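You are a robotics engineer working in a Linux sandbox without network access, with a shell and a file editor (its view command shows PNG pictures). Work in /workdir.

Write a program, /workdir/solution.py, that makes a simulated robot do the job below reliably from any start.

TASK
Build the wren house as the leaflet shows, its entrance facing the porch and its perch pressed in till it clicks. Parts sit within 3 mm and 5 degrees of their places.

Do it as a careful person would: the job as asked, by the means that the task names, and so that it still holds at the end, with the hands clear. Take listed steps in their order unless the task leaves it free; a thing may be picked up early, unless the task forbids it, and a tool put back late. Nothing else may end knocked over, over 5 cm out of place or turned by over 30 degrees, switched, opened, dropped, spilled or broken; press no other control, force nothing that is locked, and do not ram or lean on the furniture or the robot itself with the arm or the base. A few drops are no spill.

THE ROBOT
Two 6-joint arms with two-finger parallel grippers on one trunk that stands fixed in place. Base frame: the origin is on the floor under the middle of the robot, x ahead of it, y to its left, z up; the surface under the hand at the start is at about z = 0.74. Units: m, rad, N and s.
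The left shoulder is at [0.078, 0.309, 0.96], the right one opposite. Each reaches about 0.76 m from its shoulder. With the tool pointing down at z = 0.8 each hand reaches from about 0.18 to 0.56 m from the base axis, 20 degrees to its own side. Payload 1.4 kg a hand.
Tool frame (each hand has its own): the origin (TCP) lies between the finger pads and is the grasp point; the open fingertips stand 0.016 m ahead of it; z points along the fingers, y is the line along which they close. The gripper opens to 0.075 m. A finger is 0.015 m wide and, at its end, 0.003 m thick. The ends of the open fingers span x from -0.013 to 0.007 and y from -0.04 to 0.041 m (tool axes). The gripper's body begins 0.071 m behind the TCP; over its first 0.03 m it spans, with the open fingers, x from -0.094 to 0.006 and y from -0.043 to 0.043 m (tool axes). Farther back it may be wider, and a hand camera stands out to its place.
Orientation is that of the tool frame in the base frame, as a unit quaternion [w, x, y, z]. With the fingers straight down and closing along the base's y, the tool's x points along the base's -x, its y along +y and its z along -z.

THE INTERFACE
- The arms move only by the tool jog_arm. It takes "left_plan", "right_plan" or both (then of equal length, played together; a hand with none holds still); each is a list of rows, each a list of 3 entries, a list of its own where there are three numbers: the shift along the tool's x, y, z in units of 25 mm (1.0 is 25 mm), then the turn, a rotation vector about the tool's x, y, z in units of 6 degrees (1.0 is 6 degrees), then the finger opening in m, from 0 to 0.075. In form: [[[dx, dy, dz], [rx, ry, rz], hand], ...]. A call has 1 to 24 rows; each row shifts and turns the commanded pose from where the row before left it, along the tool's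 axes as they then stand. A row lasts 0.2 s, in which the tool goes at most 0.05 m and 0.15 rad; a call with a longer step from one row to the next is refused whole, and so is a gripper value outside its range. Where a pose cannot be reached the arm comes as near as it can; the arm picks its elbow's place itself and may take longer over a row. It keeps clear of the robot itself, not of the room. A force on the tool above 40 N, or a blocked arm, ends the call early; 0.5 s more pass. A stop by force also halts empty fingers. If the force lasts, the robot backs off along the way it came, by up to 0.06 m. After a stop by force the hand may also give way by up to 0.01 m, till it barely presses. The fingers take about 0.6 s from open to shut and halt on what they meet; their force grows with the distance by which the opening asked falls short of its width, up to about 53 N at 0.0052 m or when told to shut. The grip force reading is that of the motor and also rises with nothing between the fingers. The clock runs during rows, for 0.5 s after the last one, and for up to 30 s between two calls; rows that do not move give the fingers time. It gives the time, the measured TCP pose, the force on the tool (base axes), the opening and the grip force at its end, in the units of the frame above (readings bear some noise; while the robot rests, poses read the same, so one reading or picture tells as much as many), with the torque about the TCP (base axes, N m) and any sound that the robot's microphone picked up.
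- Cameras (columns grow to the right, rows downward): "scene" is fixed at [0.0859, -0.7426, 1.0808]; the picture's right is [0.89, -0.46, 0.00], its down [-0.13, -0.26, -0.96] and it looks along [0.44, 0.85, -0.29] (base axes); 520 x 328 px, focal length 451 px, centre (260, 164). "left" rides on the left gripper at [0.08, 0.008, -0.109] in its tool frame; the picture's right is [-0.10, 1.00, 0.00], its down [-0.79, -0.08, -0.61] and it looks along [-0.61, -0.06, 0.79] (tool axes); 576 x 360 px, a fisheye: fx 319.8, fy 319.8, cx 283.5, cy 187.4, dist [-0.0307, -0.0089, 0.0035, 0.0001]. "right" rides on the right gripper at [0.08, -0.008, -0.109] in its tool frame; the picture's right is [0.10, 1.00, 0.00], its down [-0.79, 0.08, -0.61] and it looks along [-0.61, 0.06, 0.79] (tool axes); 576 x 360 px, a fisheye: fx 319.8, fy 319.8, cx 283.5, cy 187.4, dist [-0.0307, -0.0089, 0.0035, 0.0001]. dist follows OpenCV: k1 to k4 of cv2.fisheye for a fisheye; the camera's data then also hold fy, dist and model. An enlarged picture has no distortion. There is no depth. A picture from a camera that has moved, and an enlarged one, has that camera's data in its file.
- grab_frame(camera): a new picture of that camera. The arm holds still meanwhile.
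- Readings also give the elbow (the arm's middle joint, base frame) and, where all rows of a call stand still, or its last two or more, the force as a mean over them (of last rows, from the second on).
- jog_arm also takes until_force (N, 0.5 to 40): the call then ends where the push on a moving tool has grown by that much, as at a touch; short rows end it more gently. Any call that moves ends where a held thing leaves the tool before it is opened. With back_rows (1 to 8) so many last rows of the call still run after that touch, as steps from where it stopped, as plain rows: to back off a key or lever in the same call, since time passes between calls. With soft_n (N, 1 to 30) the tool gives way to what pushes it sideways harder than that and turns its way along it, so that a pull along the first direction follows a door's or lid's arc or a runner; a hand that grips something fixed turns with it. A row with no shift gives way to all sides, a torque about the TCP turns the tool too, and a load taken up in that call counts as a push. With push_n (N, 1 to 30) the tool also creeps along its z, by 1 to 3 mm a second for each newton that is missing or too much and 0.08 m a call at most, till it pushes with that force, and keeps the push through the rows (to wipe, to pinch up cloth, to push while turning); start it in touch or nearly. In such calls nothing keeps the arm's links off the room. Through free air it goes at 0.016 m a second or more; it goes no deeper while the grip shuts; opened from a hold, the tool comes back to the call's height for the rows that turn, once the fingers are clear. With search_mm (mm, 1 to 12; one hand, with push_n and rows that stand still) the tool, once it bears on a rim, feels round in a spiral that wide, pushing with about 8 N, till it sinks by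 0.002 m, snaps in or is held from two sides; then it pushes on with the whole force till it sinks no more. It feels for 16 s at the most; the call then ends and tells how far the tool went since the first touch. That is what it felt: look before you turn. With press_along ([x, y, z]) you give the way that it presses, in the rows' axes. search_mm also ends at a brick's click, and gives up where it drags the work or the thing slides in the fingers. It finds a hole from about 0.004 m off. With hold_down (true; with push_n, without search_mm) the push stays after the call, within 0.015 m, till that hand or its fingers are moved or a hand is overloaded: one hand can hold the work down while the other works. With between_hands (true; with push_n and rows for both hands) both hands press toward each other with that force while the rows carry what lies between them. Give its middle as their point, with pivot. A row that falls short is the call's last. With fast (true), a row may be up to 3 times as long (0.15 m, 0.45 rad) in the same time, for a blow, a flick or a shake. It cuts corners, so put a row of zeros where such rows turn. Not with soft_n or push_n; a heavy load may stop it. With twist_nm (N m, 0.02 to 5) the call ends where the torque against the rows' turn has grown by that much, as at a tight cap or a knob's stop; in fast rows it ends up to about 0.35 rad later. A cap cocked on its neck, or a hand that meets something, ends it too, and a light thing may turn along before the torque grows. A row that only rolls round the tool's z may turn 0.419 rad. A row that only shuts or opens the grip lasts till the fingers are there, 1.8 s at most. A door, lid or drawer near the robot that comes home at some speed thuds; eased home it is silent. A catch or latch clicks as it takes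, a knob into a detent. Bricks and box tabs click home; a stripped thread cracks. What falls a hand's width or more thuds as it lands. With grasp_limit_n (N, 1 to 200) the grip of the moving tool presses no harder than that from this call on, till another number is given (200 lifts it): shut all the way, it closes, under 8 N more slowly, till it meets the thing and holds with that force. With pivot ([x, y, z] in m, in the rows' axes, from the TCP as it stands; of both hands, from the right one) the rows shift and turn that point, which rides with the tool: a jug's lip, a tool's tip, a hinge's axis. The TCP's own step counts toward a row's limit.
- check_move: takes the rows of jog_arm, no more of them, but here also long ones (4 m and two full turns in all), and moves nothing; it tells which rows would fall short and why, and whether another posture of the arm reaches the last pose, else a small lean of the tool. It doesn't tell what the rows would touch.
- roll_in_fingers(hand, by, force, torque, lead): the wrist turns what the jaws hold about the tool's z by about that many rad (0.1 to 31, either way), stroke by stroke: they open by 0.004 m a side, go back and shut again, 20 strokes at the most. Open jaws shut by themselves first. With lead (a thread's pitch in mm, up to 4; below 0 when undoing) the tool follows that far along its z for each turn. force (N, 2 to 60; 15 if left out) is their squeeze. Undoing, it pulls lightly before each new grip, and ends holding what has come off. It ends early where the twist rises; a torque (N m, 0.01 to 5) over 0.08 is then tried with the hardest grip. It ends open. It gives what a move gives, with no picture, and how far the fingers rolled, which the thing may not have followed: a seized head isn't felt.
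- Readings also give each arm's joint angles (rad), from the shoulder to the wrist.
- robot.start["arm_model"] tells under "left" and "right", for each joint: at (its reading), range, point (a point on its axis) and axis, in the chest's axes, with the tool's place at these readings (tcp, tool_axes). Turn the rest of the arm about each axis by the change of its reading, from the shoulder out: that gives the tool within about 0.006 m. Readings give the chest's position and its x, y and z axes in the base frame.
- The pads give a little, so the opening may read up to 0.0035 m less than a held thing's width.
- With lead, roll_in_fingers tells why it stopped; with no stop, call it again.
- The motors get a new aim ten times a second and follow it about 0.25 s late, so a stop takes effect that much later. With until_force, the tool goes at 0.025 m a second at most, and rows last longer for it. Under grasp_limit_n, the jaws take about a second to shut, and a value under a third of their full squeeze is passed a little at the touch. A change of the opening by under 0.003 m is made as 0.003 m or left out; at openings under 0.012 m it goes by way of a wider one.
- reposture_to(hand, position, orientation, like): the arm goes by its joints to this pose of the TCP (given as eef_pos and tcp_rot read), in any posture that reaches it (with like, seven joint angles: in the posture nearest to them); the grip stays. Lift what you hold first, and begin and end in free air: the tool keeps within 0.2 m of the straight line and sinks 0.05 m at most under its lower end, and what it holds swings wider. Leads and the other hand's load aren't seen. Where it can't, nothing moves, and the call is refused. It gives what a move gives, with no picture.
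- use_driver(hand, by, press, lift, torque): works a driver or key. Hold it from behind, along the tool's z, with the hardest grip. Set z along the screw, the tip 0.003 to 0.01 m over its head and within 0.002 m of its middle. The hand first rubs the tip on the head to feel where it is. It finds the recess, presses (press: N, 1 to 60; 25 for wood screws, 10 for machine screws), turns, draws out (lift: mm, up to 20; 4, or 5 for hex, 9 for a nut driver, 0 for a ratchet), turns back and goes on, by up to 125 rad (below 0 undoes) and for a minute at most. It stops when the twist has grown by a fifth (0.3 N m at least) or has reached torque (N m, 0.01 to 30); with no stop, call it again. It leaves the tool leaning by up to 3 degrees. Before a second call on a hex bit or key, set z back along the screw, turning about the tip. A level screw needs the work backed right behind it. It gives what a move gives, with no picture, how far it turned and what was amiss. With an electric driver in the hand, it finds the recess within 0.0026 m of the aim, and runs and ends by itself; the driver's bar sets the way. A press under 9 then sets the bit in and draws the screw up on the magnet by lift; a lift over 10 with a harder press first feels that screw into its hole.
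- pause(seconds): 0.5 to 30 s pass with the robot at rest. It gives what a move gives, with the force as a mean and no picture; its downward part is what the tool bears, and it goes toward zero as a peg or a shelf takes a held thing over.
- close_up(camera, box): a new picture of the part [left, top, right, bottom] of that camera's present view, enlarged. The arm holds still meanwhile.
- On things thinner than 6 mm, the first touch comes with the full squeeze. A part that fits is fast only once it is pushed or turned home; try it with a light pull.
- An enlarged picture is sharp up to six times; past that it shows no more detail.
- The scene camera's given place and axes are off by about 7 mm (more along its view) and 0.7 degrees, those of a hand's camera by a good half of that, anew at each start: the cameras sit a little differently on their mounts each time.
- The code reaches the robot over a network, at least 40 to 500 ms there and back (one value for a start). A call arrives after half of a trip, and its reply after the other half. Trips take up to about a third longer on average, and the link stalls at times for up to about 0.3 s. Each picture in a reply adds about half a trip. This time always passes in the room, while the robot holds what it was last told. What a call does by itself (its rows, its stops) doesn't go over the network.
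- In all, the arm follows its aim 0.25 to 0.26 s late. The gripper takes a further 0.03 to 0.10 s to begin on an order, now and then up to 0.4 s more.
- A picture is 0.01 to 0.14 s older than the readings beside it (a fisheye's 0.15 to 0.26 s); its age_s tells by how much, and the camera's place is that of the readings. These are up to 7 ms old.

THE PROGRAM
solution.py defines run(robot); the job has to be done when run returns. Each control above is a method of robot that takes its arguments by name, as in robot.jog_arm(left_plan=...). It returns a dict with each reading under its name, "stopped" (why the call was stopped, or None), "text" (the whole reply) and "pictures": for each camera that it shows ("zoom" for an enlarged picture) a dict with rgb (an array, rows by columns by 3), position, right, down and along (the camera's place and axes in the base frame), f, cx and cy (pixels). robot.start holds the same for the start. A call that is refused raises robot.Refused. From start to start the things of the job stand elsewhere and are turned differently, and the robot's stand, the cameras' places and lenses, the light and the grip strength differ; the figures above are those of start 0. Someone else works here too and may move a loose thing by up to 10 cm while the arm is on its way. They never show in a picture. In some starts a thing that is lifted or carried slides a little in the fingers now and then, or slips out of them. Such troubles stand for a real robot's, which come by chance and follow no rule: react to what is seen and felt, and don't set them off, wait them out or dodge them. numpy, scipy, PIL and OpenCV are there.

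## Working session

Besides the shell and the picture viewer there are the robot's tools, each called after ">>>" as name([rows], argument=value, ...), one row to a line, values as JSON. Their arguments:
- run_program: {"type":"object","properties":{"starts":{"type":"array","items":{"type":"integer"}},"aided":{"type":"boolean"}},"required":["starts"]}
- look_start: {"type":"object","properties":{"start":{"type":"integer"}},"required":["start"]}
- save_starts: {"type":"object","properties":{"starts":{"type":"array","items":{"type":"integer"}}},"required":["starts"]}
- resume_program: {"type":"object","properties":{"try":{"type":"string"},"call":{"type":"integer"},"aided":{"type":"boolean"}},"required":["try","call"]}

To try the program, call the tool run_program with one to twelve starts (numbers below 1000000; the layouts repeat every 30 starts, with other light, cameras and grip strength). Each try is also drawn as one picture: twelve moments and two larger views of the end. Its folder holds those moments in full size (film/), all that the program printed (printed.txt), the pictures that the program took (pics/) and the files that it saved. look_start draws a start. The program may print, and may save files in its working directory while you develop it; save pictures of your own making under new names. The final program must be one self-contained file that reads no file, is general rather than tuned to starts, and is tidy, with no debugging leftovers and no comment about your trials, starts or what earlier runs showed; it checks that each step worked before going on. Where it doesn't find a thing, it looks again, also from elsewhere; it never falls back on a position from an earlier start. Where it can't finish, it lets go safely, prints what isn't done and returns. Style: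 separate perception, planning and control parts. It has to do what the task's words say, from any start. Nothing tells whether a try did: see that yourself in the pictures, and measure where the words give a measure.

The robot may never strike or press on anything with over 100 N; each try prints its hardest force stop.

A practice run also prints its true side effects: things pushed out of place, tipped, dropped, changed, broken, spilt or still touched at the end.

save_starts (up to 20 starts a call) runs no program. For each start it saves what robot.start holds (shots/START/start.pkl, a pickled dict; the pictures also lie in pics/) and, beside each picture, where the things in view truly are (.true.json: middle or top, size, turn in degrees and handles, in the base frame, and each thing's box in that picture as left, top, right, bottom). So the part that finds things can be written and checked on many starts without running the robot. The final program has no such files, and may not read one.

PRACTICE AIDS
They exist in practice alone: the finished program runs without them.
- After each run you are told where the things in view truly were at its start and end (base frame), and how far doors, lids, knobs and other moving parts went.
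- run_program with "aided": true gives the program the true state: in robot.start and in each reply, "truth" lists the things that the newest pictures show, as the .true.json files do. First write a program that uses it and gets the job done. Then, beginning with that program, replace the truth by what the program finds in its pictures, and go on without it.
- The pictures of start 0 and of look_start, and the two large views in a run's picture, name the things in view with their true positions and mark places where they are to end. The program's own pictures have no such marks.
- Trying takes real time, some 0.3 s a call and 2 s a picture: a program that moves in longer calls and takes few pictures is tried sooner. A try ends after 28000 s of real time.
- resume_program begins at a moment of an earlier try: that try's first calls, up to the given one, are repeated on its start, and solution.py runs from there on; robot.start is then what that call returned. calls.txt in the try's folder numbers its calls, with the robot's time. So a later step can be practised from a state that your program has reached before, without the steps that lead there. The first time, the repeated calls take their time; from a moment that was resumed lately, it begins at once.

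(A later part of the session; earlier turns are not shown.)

>>> run_program(starts=[182,132,129,147,124,139,145,153,126,130,142,127])

```text
start 182: the program ran to its end; ended at 584 s after 352 calls; force stops 0; side effects: none; picture: runs/030_start182/film.png
truly, at the start (base frame, m): wren house floor middle [0.368, 0.057, 0.749], turned 31.0 degrees; plain gable middle [0.448, 0.349, 0.828], turned -82.0 degrees; entrance gable middle [0.379, 0.34, 0.828], turned -82.0 degrees; wren house wall middle [0.305, 0.329, 0.803], turned -82.0 degrees; roof panel middle [0.374, -0.161, 0.759], turned 82.0 degrees; wren house wall middle [0.235, 0.319, 0.803], turned -82.0 degrees; roof panel middle [0.409, -0.286, 0.759], turned -106.0 degrees; ridge beam middle [0.244, -0.185, 0.758], turned -1.0 degrees; perch middle [0.237, -0.3, 0.776], turned 89.0 degrees; roof parts board middle [0.343, -0.222, 0.751], turned -91.0 degrees; slotted wall board middle [0.339, 0.334, 0.752], turned -82.0 degrees; wren house leaflet middle [0.652, -0.03, 0.873], turned -78.0 degrees
truly, at the end (base frame, m): wren house floor middle [0.377, 0.045, 0.749], turned 28.0 degrees; plain gable middle [0.348, 0.102, 0.821], turned 28.0 degrees; entrance gable middle [0.393, 0.015, 0.821], turned 28.0 degrees; wren house wall middle [0.326, 0.035, 0.796], turned -62.0 degrees; roof panel middle [0.416, 0.082, 0.868], turned 28.0 degrees; wren house wall middle [0.415, 0.081, 0.796], turned -62.0 degrees; roof panel middle [0.325, 0.035, 0.868], turned -152.0 degrees; ridge beam middle [0.371, 0.058, 0.892], turned 28.0 degrees; perch middle [0.402, -0.002, 0.794], turned -152.0 degrees; slotted wall board middle [0.339, 0.334, 0.752], turned -82.0 degrees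; roof parts board middle [0.343, -0.222, 0.751], turned -91.0 degrees
the roof panel sits 5.6 mm and 0.5 degrees off its place

start 132: the program ran to its end; ended at 482 s after 293 calls; force stops 0; side effects: none; picture: runs/030_start132/film.png
truly, at the start (base frame, m): wren house floor middle [0.389, -0.002, 0.749], turned -41.0 degrees; plain gable middle [0.552, 0.24, 0.828], turned -90.0 degrees; entrance gable middle [0.482, 0.24, 0.828], turned -90.0 degrees; wren house wall middle [0.407, 0.24, 0.803], turned -90.0 degrees; roof panel middle [0.524, -0.244, 0.759], turned -101.0 degrees; wren house wall middle [0.337, 0.24, 0.803], turned -90.0 degrees; roof panel middle [0.518, -0.4, 0.759], turned 112.0 degrees; ridge beam middle [0.356, -0.212, 0.758], turned 141.0 degrees; perch middle [0.387, -0.335, 0.755], turned 173.0 degrees; roof parts board middle [0.439, -0.312, 0.751], turned -90.0 degrees; slotted wall board middle [0.442, 0.24, 0.752], turned -90.0 degrees
truly, at the end (base frame, m): wren house floor middle [0.39, 0.025, 0.749], turned 164.0 degrees; plain gable middle [0.371, -0.037, 0.821], turned -16.0 degrees; entrance gable middle [0.4, 0.059, 0.821], turned 164.0 degrees; wren house wall middle [0.337, 0.025, 0.796], turned -106.0 degrees; roof panel middle [0.435, -0.003, 0.868], turned -17.0 degrees; roof panel middle [0.336, 0.025, 0.868], turned 163.0 degrees; ridge beam middle [0.385, 0.011, 0.892], turned 164.0 degrees; perch middle [0.405, 0.077, 0.794], turned -16.0 degrees; roof parts board middle [0.439, -0.312, 0.751], turned -90.0 degrees; slotted wall board middle [0.442, 0.24, 0.752], turned -90.0 degrees
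no grip on the perch leads to its place

start 129: the program ran to its end; ended at 555 s after 322 calls; force stops 0; side effects: none; picture: runs/030_start129/film.png
truly, at the start (base frame, m): wren house floor middle [0.285, -0.022, 0.749], turned 66.0 degrees; plain gable middle [0.447, 0.227, 0.828], turned -95.0 degrees; entrance gable middle [0.377, 0.233, 0.828], turned -95.0 degrees; wren house wall middle [0.303, 0.239, 0.803], turned -95.0 degrees; roof panel middle [0.422, -0.237, 0.759], turned 90.0 degrees; wren house wall middle [0.233, 0.245, 0.803], turned -95.0 degrees; roof panel middle [0.44, -0.387, 0.759], turned -118.0 degrees; ridge beam middle [0.238, -0.269, 0.758], turned -3.0 degrees; perch middle [0.328, -0.413, 0.755], turned -122.0 degrees; roof parts board middle [0.336, -0.309, 0.751], turned -93.0 degrees; slotted wall board middle [0.337, 0.236, 0.752], turned -95.0 degrees; wren house leaflet middle [0.657, -0.078, 0.873], turned -90.0 degrees
truly, at the end (base frame, m): wren house floor middle [0.312, -0.062, 0.749], turned 3.0 degrees; plain gable middle [0.309, 0.002, 0.821], turned 3.0 degrees; entrance gable middle [0.313, -0.097, 0.821], turned 2.0 degrees; wren house wall middle [0.261, -0.05, 0.796], turned -87.0 degrees; roof panel middle [0.362, -0.045, 0.868], turned 2.0 degrees; wren house wall middle [0.361, -0.045, 0.796], turned 93.0 degrees; roof panel middle [0.26, -0.05, 0.868], turned -178.0 degrees; ridge beam middle [0.31, -0.048, 0.892], turned 2.0 degrees; perch middle [0.314, -0.116, 0.794], turned 3.0 degrees; roof parts board middle [0.336, -0.309, 0.751], turned -93.0 degrees; slotted wall board middle [0.337, 0.236, 0.752], turned -95.0 degrees
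the wall is not seen where it should be

start 147: the program ran to its end; ended at 544 s after 304 calls; force stops 0; side effects: none; picture: runs/030_start147/film.png
truly, at the start (base frame, m): wren house floor middle [0.456, -0.004, 0.749], turned 10.0 degrees; plain gable middle [0.551, 0.284, 0.828], turned -94.0 degrees; entrance gable middle [0.481, 0.29, 0.828], turned -94.0 degrees; wren house wall middle [0.406, 0.295, 0.803], turned -94.0 degrees; roof panel middle [0.388, -0.186, 0.759], turned 100.0 degrees; wren house wall middle [0.336, 0.301, 0.803], turned -94.0 degrees; roof panel middle [0.545, -0.359, 0.759], turned 123.0 degrees; ridge beam middle [0.353, -0.316, 0.758], turned -81.0 degrees; perch middle [0.385, -0.365, 0.755], turned -123.0 degrees; roof parts board middle [0.449, -0.282, 0.751], turned -87.0 degrees; slotted wall board middle [0.441, 0.293, 0.752], turned -94.0 degrees; gem board middle [0.497, -0.29, 0.539], turned -90.0 degrees
truly, at the end (base frame, m): wren house floor middle [0.367, -0.033, 0.749], turned 15.0 degrees; plain gable middle [0.351, 0.029, 0.821], turned 15.0 degrees; entrance gable middle [0.376, -0.067, 0.821], turned 15.0 degrees; wren house wall middle [0.412, -0.006, 0.796], turned 105.0 degrees; roof panel middle [0.413, -0.006, 0.868], turned 14.0 degrees; wren house wall middle [0.315, -0.032, 0.796], turned 105.0 degrees; roof panel middle [0.314, -0.032, 0.868], turned -166.0 degrees; ridge beam middle [0.364, -0.019, 0.892], turned 15.0 degrees; perch middle [0.381, -0.085, 0.794], turned -165.0 degrees; slotted wall board middle [0.441, 0.293, 0.752], turned -94.0 degrees; roof parts board middle [0.449, -0.282, 0.751], turned -87.0 degrees

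start 124: the program ran to its end; ended at 501 s after 301 calls; force stops 0; side effects: none; picture: runs/030_start124/film.png
truly, at the start (base frame, m): wren house floor middle [0.37, 0.094, 0.749], turned 137.0 degrees; plain gable middle [0.447, 0.341, 0.828], turned -97.0 degrees; entrance gable middle [0.377, 0.35, 0.828], turned -97.0 degrees; wren house wall middle [0.303, 0.359, 0.803], turned -97.0 degrees; roof panel middle [0.397, -0.111, 0.759], turned -90.0 degrees; wren house wall middle [0.233, 0.368, 0.803], turned -97.0 degrees; roof panel middle [0.383, -0.263, 0.759], turned -5.0 degrees; ridge beam middle [0.242, -0.135, 0.758], turned 0.0 degrees; perch middle [0.267, -0.264, 0.755], turned -23.0 degrees; roof parts board middle [0.342, -0.17, 0.751], turned -90.0 degrees; slotted wall board middle [0.338, 0.355, 0.752], turned -97.0 degrees
truly, at the end (base frame, m): wren house floor middle [0.376, 0.089, 0.749], turned 163.0 degrees; plain gable middle [0.358, 0.027, 0.821], turned 163.0 degrees; entrance gable middle [0.386, 0.122, 0.821], turned 163.0 degrees; wren house wall middle [0.324, 0.089, 0.796], turned 73.0 degrees; roof panel middle [0.421, 0.06, 0.868], turned -17.0 degrees; roof panel middle [0.323, 0.089, 0.868], turned 163.0 degrees; ridge beam middle [0.372, 0.074, 0.892], turned -17.0 degrees; perch middle [0.392, 0.14, 0.794], turned 164.0 degrees; slotted wall board middle [0.338, 0.355, 0.752], turned -97.0 degrees; roof parts board middle [0.342, -0.17, 0.751], turned -90.0 degrees

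start 139: the program ran to its end; ended at 482 s after 315 calls; force stops 0; side effects: none; picture: runs/030_start139/film.png
truly, at the start (base frame, m): wren house floor middle [0.402, 0.089, 0.749], turned 37.0 degrees; plain gable middle [0.499, 0.335, 0.828], turned -96.0 degrees; entrance gable middle [0.429, 0.342, 0.828], turned -96.0 degrees; wren house wall middle [0.355, 0.349, 0.803], turned -96.0 degrees; roof panel middle [0.406, -0.126, 0.759], turned -123.0 degrees; wren house wall middle [0.285, 0.356, 0.803], turned -96.0 degrees; roof panel middle [0.444, -0.316, 0.759], turned -26.0 degrees; ridge beam middle [0.291, -0.203, 0.758], turned 6.0 degrees; perch middle [0.298, -0.318, 0.776], turned 96.0 degrees; slotted wall board middle [0.389, 0.346, 0.752], turned -96.0 degrees; roof parts board middle [0.394, -0.228, 0.751], turned -84.0 degrees
truly, at the end (base frame, m): wren house floor middle [0.405, 0.086, 0.749], turned 37.0 degrees; plain gable middle [0.367, 0.138, 0.821], turned 37.0 degrees; entrance gable middle [0.426, 0.058, 0.821], turned 37.0 degrees; roof panel middle [0.437, 0.129, 0.868], turned 37.0 degrees; wren house wall middle [0.357, 0.068, 0.796], turned 127.0 degrees; roof panel middle [0.355, 0.067, 0.868], turned -143.0 degrees; ridge beam middle [0.396, 0.098, 0.892], turned 37.0 degrees; perch middle [0.437, 0.043, 0.794], turned 37.0 degrees; slotted wall board middle [0.389, 0.346, 0.752], turned -96.0 degrees; roof parts board middle [0.394, -0.228, 0.751], turned -84.0 degrees
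the perch is not seen where it should be

start 145: the program ran to its end; ended at 546 s after 316 calls; force stops 0; side effects: none; picture: runs/030_start145/film.png
truly, at the start (base frame, m): wren house floor middle [0.29, 0.136, 0.749], turned 89.0 degrees; plain gable middle [0.452, 0.39, 0.828], turned -90.0 degrees; entrance gable middle [0.382, 0.39, 0.828], turned -90.0 degrees; wren house wall middle [0.307, 0.39, 0.803], turned -90.0 degrees; roof panel middle [0.397, -0.111, 0.759], turned -90.0 degrees; wren house wall middle [0.237, 0.39, 0.803], turned -90.0 degrees; roof panel middle [0.366, -0.231, 0.759], turned -108.0 degrees; ridge beam middle [0.242, -0.135, 0.758], turned 0.0 degrees; perch middle [0.27, -0.242, 0.755], turned 11.0 degrees; slotted wall board middle [0.342, 0.39, 0.752], turned -90.0 degrees; roof parts board middle [0.342, -0.17, 0.751], turned -90.0 degrees
truly, at the end (base frame, m): wren house floor middle [0.307, 0.145, 0.749], turned 179.0 degrees; plain gable middle [0.306, 0.081, 0.821], turned 179.0 degrees; entrance gable middle [0.308, 0.18, 0.821], turned 179.0 degrees; wren house wall middle [0.257, 0.132, 0.796], turned 89.0 degrees; roof panel middle [0.359, 0.13, 0.868], turned -1.0 degrees; roof panel middle [0.256, 0.131, 0.868], turned 179.0 degrees; ridge beam middle [0.308, 0.13, 0.892], turned -1.0 degrees; slotted wall board middle [0.342, 0.39, 0.752], turned -90.0 degrees; roof parts board middle [0.342, -0.17, 0.751], turned -90.0 degrees

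start 153: the program ran to its end; ended at 412 s after 281 calls; force stops 0; side effects: none; picture: runs/030_start153/film.png
truly, at the start (base frame, m): wren house floor middle [0.53, 0.018, 0.749], turned 85.0 degrees; plain gable middle [0.602, 0.29, 0.828], turned -90.0 degrees; entrance gable middle [0.532, 0.29, 0.828], turned -90.0 degrees; wren house wall middle [0.457, 0.29, 0.803], turned -90.0 degrees; roof panel middle [0.533, -0.181, 0.759], turned -10.0 degrees; wren house wall middle [0.387, 0.29, 0.803], turned -90.0 degrees; roof panel middle [0.515, -0.367, 0.759], turned -63.0 degrees; ridge beam middle [0.395, -0.249, 0.758], turned -1.0 degrees; perch middle [0.462, -0.187, 0.755], turned -44.0 degrees; roof parts board middle [0.494, -0.286, 0.751], turned -91.0 degrees; slotted wall board middle [0.492, 0.29, 0.752], turned -90.0 degrees
truly, at the end (base frame, m): wren house floor middle [0.438, 0.057, 0.749], turned 148.0 degrees; plain gable middle [0.404, 0.002, 0.821], turned 148.0 degrees; entrance gable middle [0.456, 0.086, 0.821], turned 148.0 degrees; roof panel middle [0.387, 0.071, 0.868], turned 148.0 degrees; wren house wall middle [0.473, 0.017, 0.796], turned 58.0 degrees; roof panel middle [0.474, 0.016, 0.868], turned -32.0 degrees; ridge beam middle [0.43, 0.044, 0.892], turned -32.0 degrees; slotted wall board middle [0.492, 0.29, 0.752], turned -90.0 degrees; roof parts board middle [0.494, -0.286, 0.751], turned -91.0 degrees

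start 126: the program ran to its end; ended at 659 s after 400 calls; force stops 1, the hardest at 42 N; side effects: none; picture: runs/030_start126/film.png
truly, at the start (base frame, m): wren house floor middle [0.525, 0.112, 0.749], turned 14.0 degrees; plain gable middle [0.601, 0.359, 0.828], turned -83.0 degrees; entrance gable middle [0.532, 0.351, 0.828], turned -83.0 degrees; wren house wall middle [0.457, 0.342, 0.803], turned -83.0 degrees; roof panel middle [0.559, -0.082, 0.759], turned 77.0 degrees; wren house wall middle [0.388, 0.334, 0.803], turned -83.0 degrees; roof panel middle [0.518, -0.242, 0.759], turned -93.0 degrees; ridge beam middle [0.39, -0.085, 0.758], turned -141.0 degrees; perch middle [0.499, -0.172, 0.755], turned 100.0 degrees; roof parts board middle [0.467, -0.178, 0.751], turned -93.0 degrees; slotted wall board middle [0.492, 0.346, 0.752], turned -83.0 degrees
truly, at the end (base frame, m): wren house floor middle [0.368, 0.17, 0.749], turned 19.0 degrees; plain gable middle [0.347, 0.231, 0.821], turned -161.0 degrees; entrance gable middle [0.38, 0.138, 0.821], turned 19.0 degrees; wren house wall middle [0.41, 0.201, 0.796], turned -71.0 degrees; roof panel middle [0.412, 0.202, 0.868], turned 20.0 degrees; wren house wall middle [0.317, 0.168, 0.796], turned 109.0 degrees; roof panel middle [0.315, 0.167, 0.868], turned -160.0 degrees; ridge beam middle [0.362, 0.184, 0.892], turned -160.0 degrees; perch middle [0.386, 0.12, 0.794], turned -161.0 degrees; slotted wall board middle [0.489, 0.378, 0.752], turned -91.0 degrees; roof parts board middle [0.467, -0.178, 0.751], turned -93.0 degrees
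the wall has slid in the fingers
the floor is not seen where it should be
the wall has slid in the fingers
the wall has slid in the fingers
the rack is not seen where it should be
the roof panel sits 6.7 mm and 0.9 degrees off its place

start 130: the program ran to its end; ended at 464 s after 319 calls; force stops 0; side effects: none; picture: runs/030_start130/film.png
truly, at the start (base frame, m): wren house floor middle [0.462, 0.196, 0.749], turned 26.0 degrees; plain gable middle [0.602, 0.44, 0.828], turned -90.0 degrees; entrance gable middle [0.532, 0.44, 0.828], turned -90.0 degrees; wren house wall middle [0.457, 0.44, 0.803], turned -90.0 degrees; roof panel middle [0.527, -0.02, 0.759], turned -20.0 degrees; wren house wall middle [0.387, 0.44, 0.803], turned -90.0 degrees; roof panel middle [0.568, -0.177, 0.759], turned 78.0 degrees; ridge beam middle [0.408, -0.065, 0.758], turned -3.0 degrees; perch middle [0.394, -0.225, 0.755], turned 89.0 degrees; roof parts board middle [0.485, -0.122, 0.751], turned -92.0 degrees; slotted wall board middle [0.492, 0.44, 0.752], turned -90.0 degrees
truly, at the end (base frame, m): wren house floor middle [0.461, 0.193, 0.749], turned 25.0 degrees; plain gable middle [0.434, 0.252, 0.821], turned -155.0 degrees; entrance gable middle [0.475, 0.162, 0.821], turned 25.0 degrees; wren house wall middle [0.5, 0.228, 0.796], turned 115.0 degrees; roof panel middle [0.501, 0.228, 0.868], turned 24.0 degrees; wren house wall middle [0.409, 0.186, 0.796], turned 115.0 degrees; roof panel middle [0.408, 0.186, 0.868], turned -156.0 degrees; ridge beam middle [0.455, 0.207, 0.892], turned 25.0 degrees; perch middle [0.483, 0.145, 0.794], turned -156.0 degrees; slotted wall board middle [0.492, 0.44, 0.752], turned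 -90.0 degrees
the perch is not seen where it should be
the perch is not seen where it should be
the perch is not seen where it should be

start 142: the program ran to its end; ended at 1350 s after 757 calls; force stops 0; side effects: none; picture: runs/030_start142/film.png
truly, at the start (base frame, m): wren house floor middle [0.443, 0.167, 0.749], turned 19.0 degrees; plain gable middle [0.599, 0.418, 0.828], turned -88.0 degrees; entrance gable middle [0.529, 0.416, 0.828], turned -88.0 degrees; wren house wall middle [0.454, 0.414, 0.803], turned -88.0 degrees; roof panel middle [0.551, -0.063, 0.759], turned -88.0 degrees; wren house wall middle [0.384, 0.411, 0.803], turned -88.0 degrees; roof panel middle [0.592, -0.228, 0.759], turned 53.0 degrees; ridge beam middle [0.423, -0.049, 0.758], turned 14.0 degrees; perch middle [0.449, -0.22, 0.755], turned 20.0 degrees; slotted wall board middle [0.489, 0.415, 0.752], turned -88.0 degrees; roof parts board middle [0.498, -0.124, 0.751], turned -88.0 degrees
truly, at the end (base frame, m): wren house floor middle [0.443, 0.167, 0.749], turned 19.0 degrees; plain gable middle [0.422, 0.228, 0.821], turned -161.0 degrees; entrance gable middle [0.637, 0.27, 0.795], turned -3.0 degrees; wren house wall middle [0.486, 0.197, 0.796], turned 109.0 degrees; roof panel middle [0.551, -0.063, 0.759], turned -88.0 degrees; wren house wall middle [0.391, 0.165, 0.796], turned 108.0 degrees; roof panel middle [0.592, -0.228, 0.759], turned 53.0 degrees; ridge beam middle [0.423, -0.049, 0.758], turned 14.0 degrees; perch middle [0.449, -0.22, 0.755], turned 20.0 degrees; slotted wall board middle [0.489, 0.415, 0.752], turned -88.0 degrees
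the entrance gable slipped out of the fingers
the entrance gable is not to be found
the entrance gable is not to be found
the entrance gable is not to be found
the entrance gable is not to be found
the entrance gable is not to be found
the entrance gable is not to be found
the entrance gable is not to be found
the entrance gable is not to be found
the entrance gable is not to be found
the entrance gable is not to be found
the entrance gable is not to be found
the entrance gable is not to be found
the entrance gable is not to be found
the entrance gable is not to be found
the entrance gable is not to be found
the entrance gable is not to be found
the entrance gable is not to be found
the entrance gable is not to be found
the entrance gable is not to be found
the entrance gable is not to be found
the entrance gable is not to be found
the entrance gable is not to be found
Not in place: entrance gable, roof panel, roof panel, ridge beam, perch. Last setback: the entrance gable is not to be found.

start 127: the program ran to its end; ended at 479 s after 286 calls; force stops 0; side effects: none; picture: runs/030_start127/film.png
truly, at the start (base frame, m): wren house floor middle [0.385, 0.09, 0.749], turned 21.0 degrees; plain gable middle [0.449, 0.358, 0.828], turned -103.0 degrees; entrance gable middle [0.381, 0.373, 0.828], turned -103.0 degrees; wren house wall middle [0.308, 0.39, 0.803], turned -103.0 degrees; roof panel middle [0.393, -0.099, 0.759], turned 85.0 degrees; wren house wall middle [0.239, 0.406, 0.803], turned -103.0 degrees; roof panel middle [0.417, -0.268, 0.759], turned 171.0 degrees; ridge beam middle [0.247, -0.146, 0.758], turned -4.0 degrees; perch middle [0.293, -0.08, 0.755], turned 125.0 degrees; roof parts board middle [0.344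, -0.188, 0.751], turned -94.0 degrees; slotted wall board middle [0.342, 0.382, 0.752], turned -103.0 degrees; wren house leaflet middle [0.663, 0.07, 0.873], turned -95.0 degrees
truly, at the end (base frame, m): wren house floor middle [0.384, 0.085, 0.749], turned 21.0 degrees; plain gable middle [0.361, 0.145, 0.821], turned -159.0 degrees; entrance gable middle [0.396, 0.052, 0.821], turned 21.0 degrees; wren house wall middle [0.426, 0.116, 0.796], turned 111.0 degrees; roof panel middle [0.427, 0.117, 0.868], turned 21.0 degrees; wren house wall middle [0.332, 0.081, 0.796], turned 111.0 degrees; roof panel middle [0.33, 0.081, 0.868], turned -159.0 degrees; ridge beam middle [0.379, 0.099, 0.892], turned 21.0 degrees; perch middle [0.403, 0.035, 0.794], turned 24.0 degrees; slotted wall board middle [0.342, 0.382, 0.752], turned -103.0 degrees; roof parts board middle [0.344, -0.188, 0.751], turned -94.0 degrees
```

```bash
cd /workdir/dev; python s.py 030 | grep -v "not to be found" | grep -v '^ *$' | cut -c1-260
```

```text
030_start124  pla(0.4,0.2) wal(0.5,0.5) wal(0.8,0.4) ent(0.4,0.1) roox2(1.3,0.3) roo(1.1,0.3) rid(0.7,0.5) laydown <snap> per(1.9,0.5) | 490.6 #299 WITHDRAW
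030_start126  pla(0.9,0.2)
  147.9 #82 INSERT !! the wall has slid in the fingers
  155.0 #88 WATCH !! the floor is not seen where it should be
   wal(0.3,0.3)
  236.5 #133 INSERT !! the wall has slid in the fingers
  252.1 #143 INSERT !! the wall has slid in the fingers
   walx2(0.3,0.4)
  304.6 #180 TAKE !! the rack is not seen where it should be
   ent(0.6,0.3) roo(0.8,0.2)
  451.7 #270 CHECK !! the roof panel sits 6.7 mm and 0.9 degrees off its place
   roox2(1.4,0.0) rid(0.5,0.1) laydown <snap / stops so far: 1, the hardest at 42 N> per(0.2,0.7) | 648.1 #398 WITHDRAW
030_start127  pla(0.3,0.3) wal(0.7,0.1) wal(0.5,0.2) ent(0.3,0.2) roo(0.8,0.5) roo(0.6,0.1) rid(0.6,0.2) laydown <snap> per(0.8,1.1) | 467.9 #284 WITHDRAW
030_start129  pla(0.4,0.4) laydown
  153.7 #82 TAKE !! the wall is not seen where it should be
   walx2(0.2,0.1) wal(0.3,0.2) ent(0.2,0.3) roo(0.8,0.2) roo(1.9,0.2) rid(0.3,0.1) <snap> perx2(3.6,1.5) | 543.6 #320 WITHDRAW
030_start130  pla(0.9,0.3) wal(0.6,0.3) wal(0.5,0.3) ent(0.7,0.3) roo(0.7,0.2) roo(0.8,0.2) rid(0.4,0.3)
  309.2 #212 TAKE !! the perch is not seen where it should be
  322.1 #221 TAKE !! the perch is not seen where it should be
  336.9 #230 TAKE !! the perch is not seen where it should be
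   laydown <snap> per(0.7,1.7) | 454.1 #317 WITHDRAW
030_start132  pla(0.4,0.1) wal(0.2,0.3) wal(0.4,0.1) ent(0.6,0.1) roo(1.1,0.1) roo(1.2,0.2) rid(0.4,0.2)
  337.8 #217 FETCH !! no grip on the perch leads to its place
   laydown <snap> per(0.9,1.6) | 471.3 #291 WITHDRAW
030_start139  pla(0.4,0.1) wal(0.7,0.2) wal(1.3,0.2) ent(0.5,0.1) roo(1.0,0.3) roo(1.4,0.5) rid(0.3,0.3)
  344.2 #222 TAKE !! the perch is not seen where it should be
   laydown <snap> per(1.0,0.7) | 472.4 #313 WITHDRAW
030_start142  pla(0.6,0.2) wal(0.5,0.3) wal(0.3,0.1) <thud>
  179.8 #113 DELIVER !! the entrance gable slipped out of the fingers
030_start145  pla(0.5,0.2) wal(0.8,0.3) wal(0.6,0.1) ent(0.3,0.1) roo(0.8,0.1) roo(1.0,0.1) rid(0.8,0.2) laydown <snap> per(4.6,0.9) | 534.9 #314 WITHDRAW
030_start147  pla(0.3,0.0) wal(0.1,0.4) wal(0.5,0.2) ent(0.5,0.3) roo(0.5,0.1) roo(1.6,0.3) rid(1.0,0.2) laydown <snap> per(3.4,0.7) | 533.5 #302 WITHDRAW
030_start153  pla(0.9,0.2) wal(0.4,0.1) wal(0.6,0.2) ent(0.5,0.2) roo(0.7,0.1) roo(1.0,0.1) rid(0.5,0.1) laydown <snap> per(6.0,1.8) | 403.2 #279 WITHDRAW
030_start182  pla(0.4,0.2) walx2(0.7,0.2) wal(0.1,0.1) entx2(0.3,0.1) roo(0.8,0.5)
  349.4 #210 CHECK !! the roof panel sits 5.6 mm and 0.5 degrees off its place
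   roox5(1.8,0.1) rid(0.9,0.2) laydown <snap> per(0.8,0.6) | 574.0 #350 WITHDRAW
```

View /workdir/runs/030_start142/film.png

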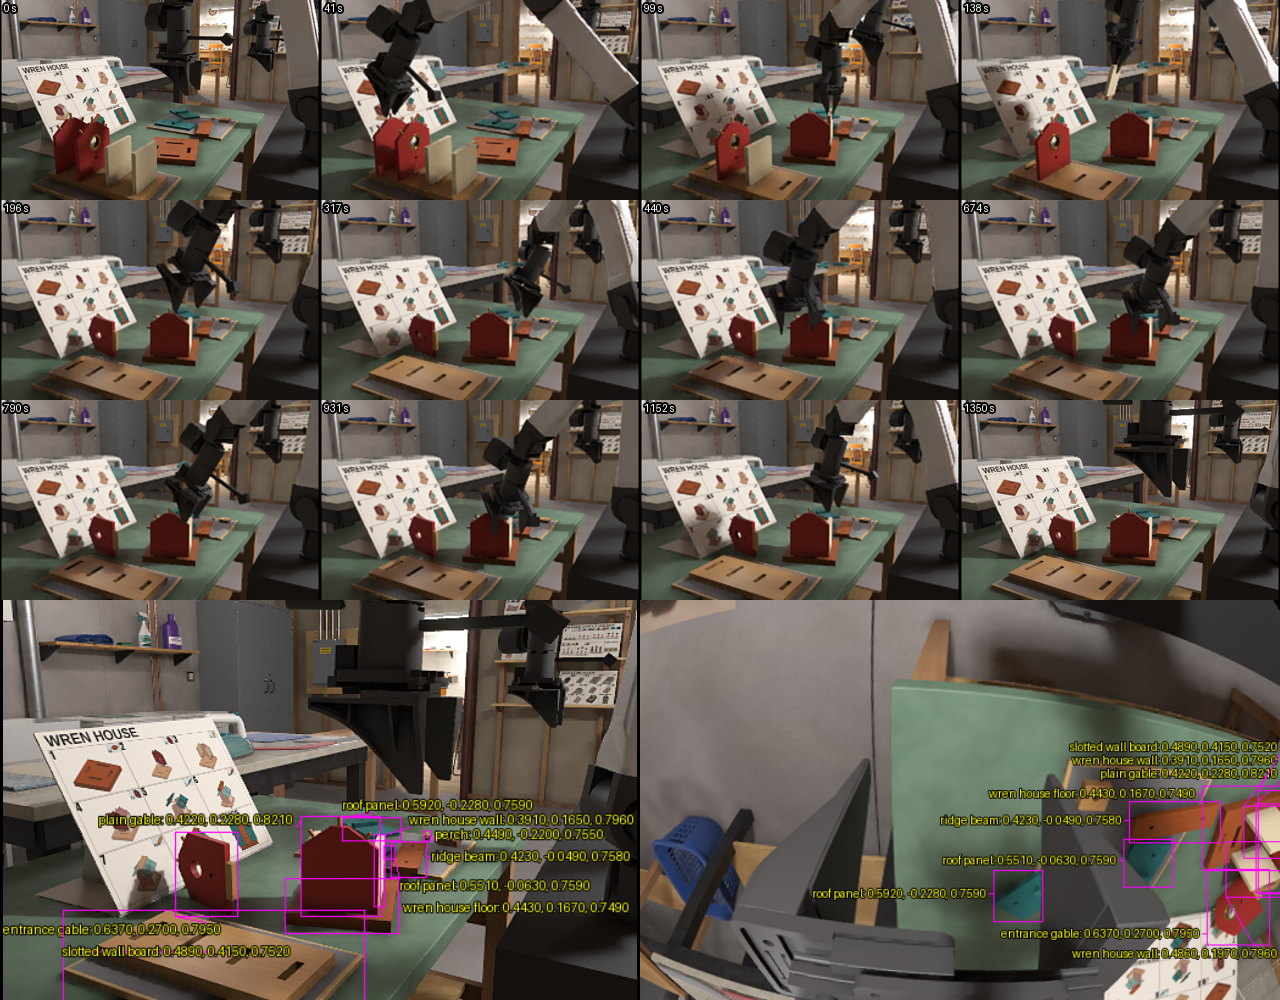

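```bash
cd /workdir; ls -la --time-style=full-iso runs/030_start1{24,42}/{start.pkl,end.pkl} | cut -c30-; awk '/FETCH wall/{f=1} f' runs/030_start126/log.txt | head -78 | cut -c1-170 | tr -s ' '
```

```text
900 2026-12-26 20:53:09.382587368 +0000 runs/030_start124/end.pkl
704 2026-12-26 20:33:55.277210970 +0000 runs/030_start124/start.pkl
895 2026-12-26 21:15:38.020244640 +0000 runs/030_start142/end.pkl
700 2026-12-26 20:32:13.733207170 +0000 runs/030_start142/start.pkl
 93.0 #56 FETCH wall
 93.0 #56 TAKE wall grip[ 0. -0. 82. -180. 0. 0.]
 r p[ 243.8 -409.6 1004.9] lag[ 1.2 0.4 0.5 0.1 -0.2 -0.1] F[ 1.2 -0.7 0.5] gap 75.0 
 l p[384. 161.8 939.3] lag[ 0. -0. 0. -0. -0. 0.] F[-0.7 -0.2 -0.4] gap 18.6 
 l p[387.5 333.9 895.2] lag[-0.6 -0.2 0.3 -0.3 -0.1 0.2] F[-0.7 -0.7 0.6] gap 18.6 
 l p[387.5 334. 895.2] lag[-0.7 -0.2 0.3 -0.3 -0.1 0.2] F[-1.1 -0.2 -0.3] gap 18.6 
 l p[387.6 334.4 894.4] lag[-0.4 -0.2 0.7 -0.1 -0.1 -0.1] F[-1.9 -0.4 -0.3] gap 33.6 
 v021l sight rack ok 0.96/547 [-3. 1.1 0.9 0.1 0.4 0.1] s5
 l p[388. 332.6 851.5] lag[ 0.7 -0.2 1.5 -0.3 -0. -0. ] F[ 0.1 -0.4 0.5] gap 33.6 
 v022l sight rack ok 0.96/463 [ 1.1 0.8 0.3 0.1 0. -0.1] s6
 l p[386.3 333. 846.7] lag[-0.1 1.4 1.2 -0.3 -0.1 -0.2] F[-0.2 -1. 1.2] gap 33.6 
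 l p[388.8 332.6 847.4] lag[ 0.6 -1.1 0.4 0.5 0. 0. ] F[ 1. 0.5 -0.1] gap 33.6 
 l p[387.5 333.8 848.1] lag[-0.8 0.1 -0.2 -0. -0.5 0.1] F[ 0.1 -0.4 -0.2] gap 33.6 
 l p[387.1 333.8 847.8] lag[-0. 0.4 0.3 -0.2 -0. 0. ] F[0.2 0.2 1.3] gap 9.0 
 115.0 #68 WITHDRAW left
 l p[387.2 333.7 883.9] lag[-0. 0.3 0. -0.2 0. -0.1] F[-0.1 0. -1.3] gap 9.0 
 116.8 #69 DELIVER wall
 l p[395.3 70.6 942.2] lag[-17.6 15.9 -69.6 -0.4 -7.9 -34. ] F[0.2 0.6 0.4] gap 9.0 
 l p[373.5 76.8 870.8] lag[-0.6 0.8 1.7 -0.3 -0.1 -0.4] F[-0.5 0.5 0.4] gap 9.0 
 v023l sight floor ok 0.92/358 [-1.2 1.2 -0.7 0. 0.2 0. ] s4
 v023l sight wall FAIL 0.74/52 
 127.9 #72 WATCH right wall
 r p[217.7 10.1 928.4] lag[-1.7 0.4 -0.5 -0.2 -0.2 0.2] F[-0.1 -1.9 -1.1] gap 75.0 
 v024r sight floor ok 0.93/484 [-0.7 1.8 -0.6 0.7 0.3 -0.3] s5
 v024r sight wall ok 0.78/99 [-1.4 0. 0.4 0. -0.7 0.5] s2
 v025l sight floor ok 0.97/376 [ 0.1 -0. 0. -0.1 -0. 0. ] s1
 v025l sight wall ok 0.77/68 [-34.9 -0.2 22.8 -1.2 12.6 -1.4] s1130
 133.1 #75 DELIVER wall
 r p[ 242.3 -409. 1005.2] lag[ 3.1 0.9 -0. -0.5 -0.3 0.1] F[0.1 0.3 0.3] gap 75.0 
 l p[364.6 92. 853.7] lag[-7.8 0.7 -0.1 -0.2 -2.3 0.3] F[ 0.1 -0.9 0.5] gap 9.0 
 v026l sight floor FAIL 0.43/194 
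 v026l sight wall ok 0.66/62 [ 0.5 -0.2 1. -0.2 -0.4 0.1] s1
 141.2 #78 WATCH right wall
 r p[ 328.7 -155.7 976.9] lag[-0.9 1.9 -0.3 -0.5 -0.2 -0.3] F[-0.4 0.6 0.1] gap 75.0 
 v027r sight floor ok 0.72/285 [-2. 14.3 -1.2 0.5 -0.1 -3.8] s472
 v027r sight wall FAIL 0.64/85 
 v028l sight floor ok 0.54/271 [-0.8 3.5 0.5 0.3 0.1 0.3] s5
 v028l sight wall ok 0.68/65 [ 0.3 -0.1 0.5 -0.1 -0.2 0. ] s0
 l p[349.9 112.9 848.7] lag[-5. -1.1 -8.7 -0.5 -1.6 0. ] F[ 2.9 -9.1 17.3] gap 9.0 
 147.9 #82 INSERT 
 v029r sight floor ok 0.78/314 [-2.4 21.1 0. -0. 0.2 -1. ] s3287
 v029r sight wall FAIL 0.26/29 
 v030l sight floor FAIL 0.53/252 
 v030l sight wall ok 0.67/64 [ 0.1 -0.1 0.4 -0.1 -0. 0.1] s0
!! the wall has slid in the fingers
 147.9 #84 WITHDRAW left
 l p[349.9 113.3 851.5] lag[-1.2 0.7 5.3 0.5 -0.1 0.7] F[-1.5 -2.5 -2.2] gap 9.0 
 150.4 #85 WITHDRAW right
 150.4 #85 DELIVER wall
 r p[ 242.6 -409.7 1003.7] lag[ 2. 0. 1.5 -0.3 0.3 0.2] F[-0.8 0.1 -1. ] gap 75.0 
 l p[342.5 125.5 851.5] lag[-6.9 0. -1.4 0.4 -1.4 1.6] F[ 2.4 -7.4 2.9] gap 9.0 
 v031l sight floor FAIL 0.36/168 
 v031l sight wall ok 0.65/61 [-0.3 -0.3 0.5 -0.2 0.5 -0.1] s2
 155.0 #88 WATCH right wall
 r p[270.1 -46.6 926.3] lag[ 2.5 3.8 -0.2 -0.5 0.1 -0. ] F[0.6 0.7 0.6] gap 75.0 
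 v032r sight floor FAIL 0.53/213 
 v032r sight wall FAIL 0.40/55 
 v033l sight floor FAIL 0.39/186 
 v033l sight wall ok 0.70/62 [ 0.3 -0.1 0.2 -0.1 -0.1 -0.1] s1
!! the floor is not seen where it should be
 159.5 #91 WITHDRAW left
 l p[345.4 127.5 911.8] lag[-1.2 4.1 3.6 -0.5 1.4 -0. ] F[ 1.2 -1.5 -3.1] gap 9.0 
 163.0 #92 WITHDRAW right
 163.0 #92 FIND floor
 v034r sight rack FAIL 0.35/33 
 v034r sight tray ok 0.91/127 [ 2.6 0.4 1. 0. -0.2 -0.3] s6
 v034r search floor FAIL 0.36/133 
 l p[ 230.4 412.7 1033.4] lag[ 14.5 2.8 -28.4 -3.8 1.4 -1.4] F[1.2 1. 0.1] gap 9.0 
 l p[ 244.3 409. 1005.7] lag[ 0.7 -1. -0.7 -0. -0. 0. ] F[-0.5 -0.7 -0.1] gap 9.0 
 r p[343.1 36.2 876.8] lag[-0.8 -1.9 -0.6 0.2 0. 0.3] F[-1.9 -0.9 0.6] gap 75.0 
 v035r sight rack ok 0.53/58 [-1.6 0. 1.8 0.1 0.2 0. ] s2
 v035r sight tray ok 0.93/25 [ 1. 0.1 0.4 0. -0.1 -0. ] s1
 v035r search floor ok 0.97/597 [-14.5 18.9 1. 0.2 0.1 -6.9] s-1
 v036r sight floor ok 0.95/609 [-0.1 -0. 0.2 0. 0.1 0.2] s3
 174.2 #98 DELIVER wall
 r p[ 245.4 -407.4 1005.2] lag[-0.3 2.3 0.4 -0.5 -0.5 0.3] F[-0.4 1.2 -0.8] gap 75.0 
 l p[315.7 148. 855.7] lag[ 1.7 -2.6 -4.2 0.5 -0.1 -0.2] F[ 0.7 -3.7 11.6] gap 9.0 
 v037l sight floor ok 0.87/420 [ 1.5 1.4 1.8 -0.6 2.6 -0.7] s200
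```

View /workdir/runs/030_start126/film.png

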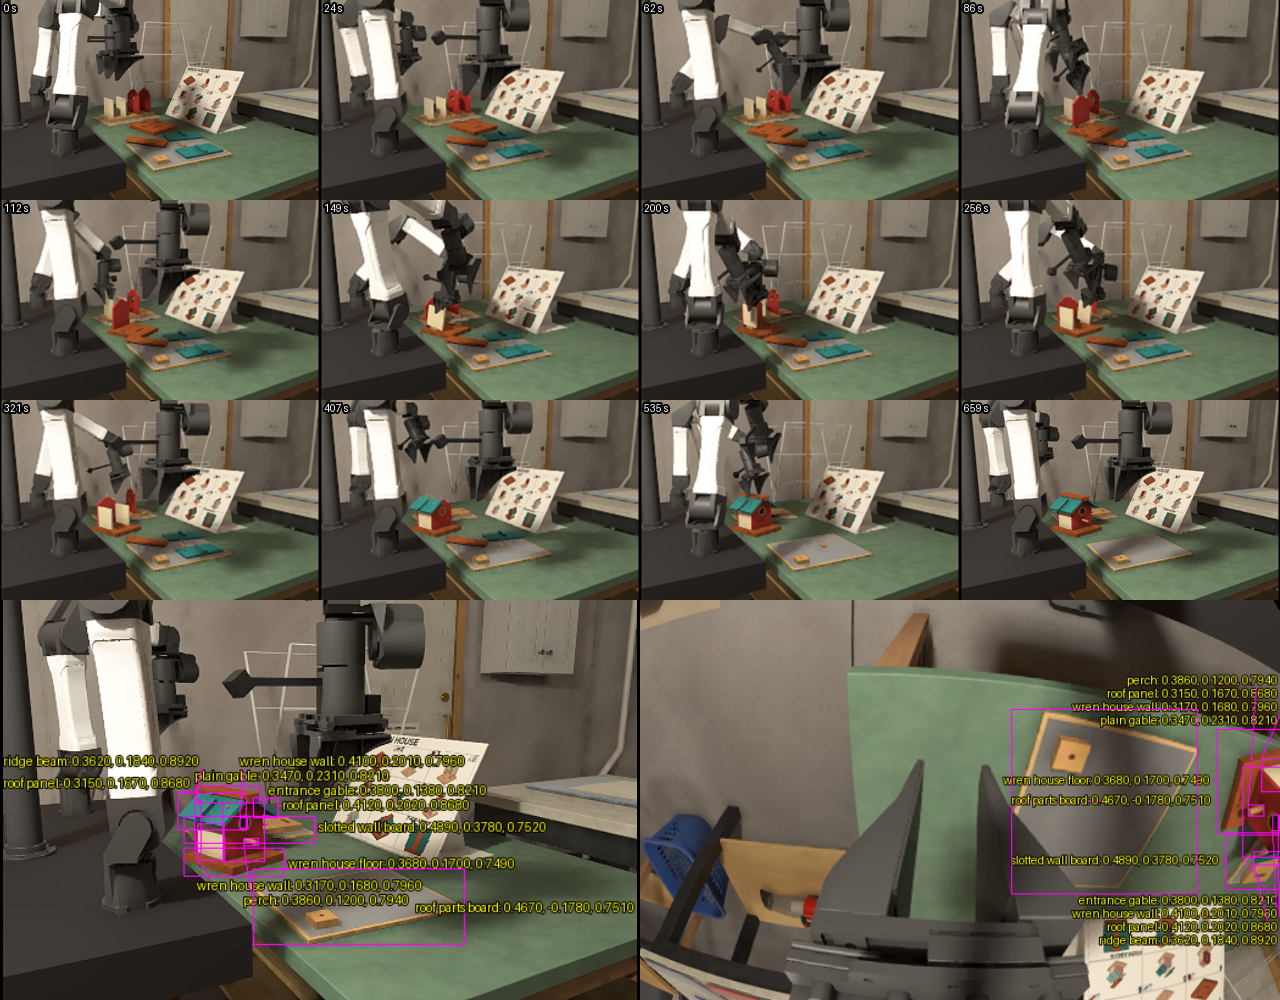

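```bash
cd /workdir; ls; ls runs | tail -20; wc -l src/*.py; ls dev
```

```text
dev
mont.py
pics
runs
shots
solution.py
src
start0
024_start134
024_start135
024_start152
025_start128
026_start128
027_start128
028_start128
029_start134
030_start124
030_start126
030_start127
030_start129
030_start130
030_start132
030_start139
030_start142
030_start145
030_start147
030_start153
030_start182
   113 src/a_geometry.py
   258 src/b_parts.py
     6 src/build.py
   335 src/c_vision.py
   414 src/d_scene.py
   206 src/e_reach.py
   468 src/f_plan.py
   209 src/g_control.py
   425 src/h_job.py
  2434 total
KEEP
__pycache__
allplan.sh
an1.py
an2.py
an3.py
an4.py
calib.py
calib2.py
dbg.py
draw.py
ed.py
exp1.py
exp_stir.py
explore.py
fing.py
fing2.py
hooks.py
kerr.py
kerr2.py
kin.py
layouts.pkl
m.py
mkexp.sh
mock.py
mock2.py
parts0.py
plot.py
resume_part.py
rp.py
s.py
shapes.py
snaps.py
src_022
study.py
t1.py
t_guard.py
t_k.py
t_lag.py
t_p2.py
t_perch.py
t_plan.py
t_stock.py
t_survey.py
t_survey2.py
t_survey3.py
t_x.py
vis.py
```

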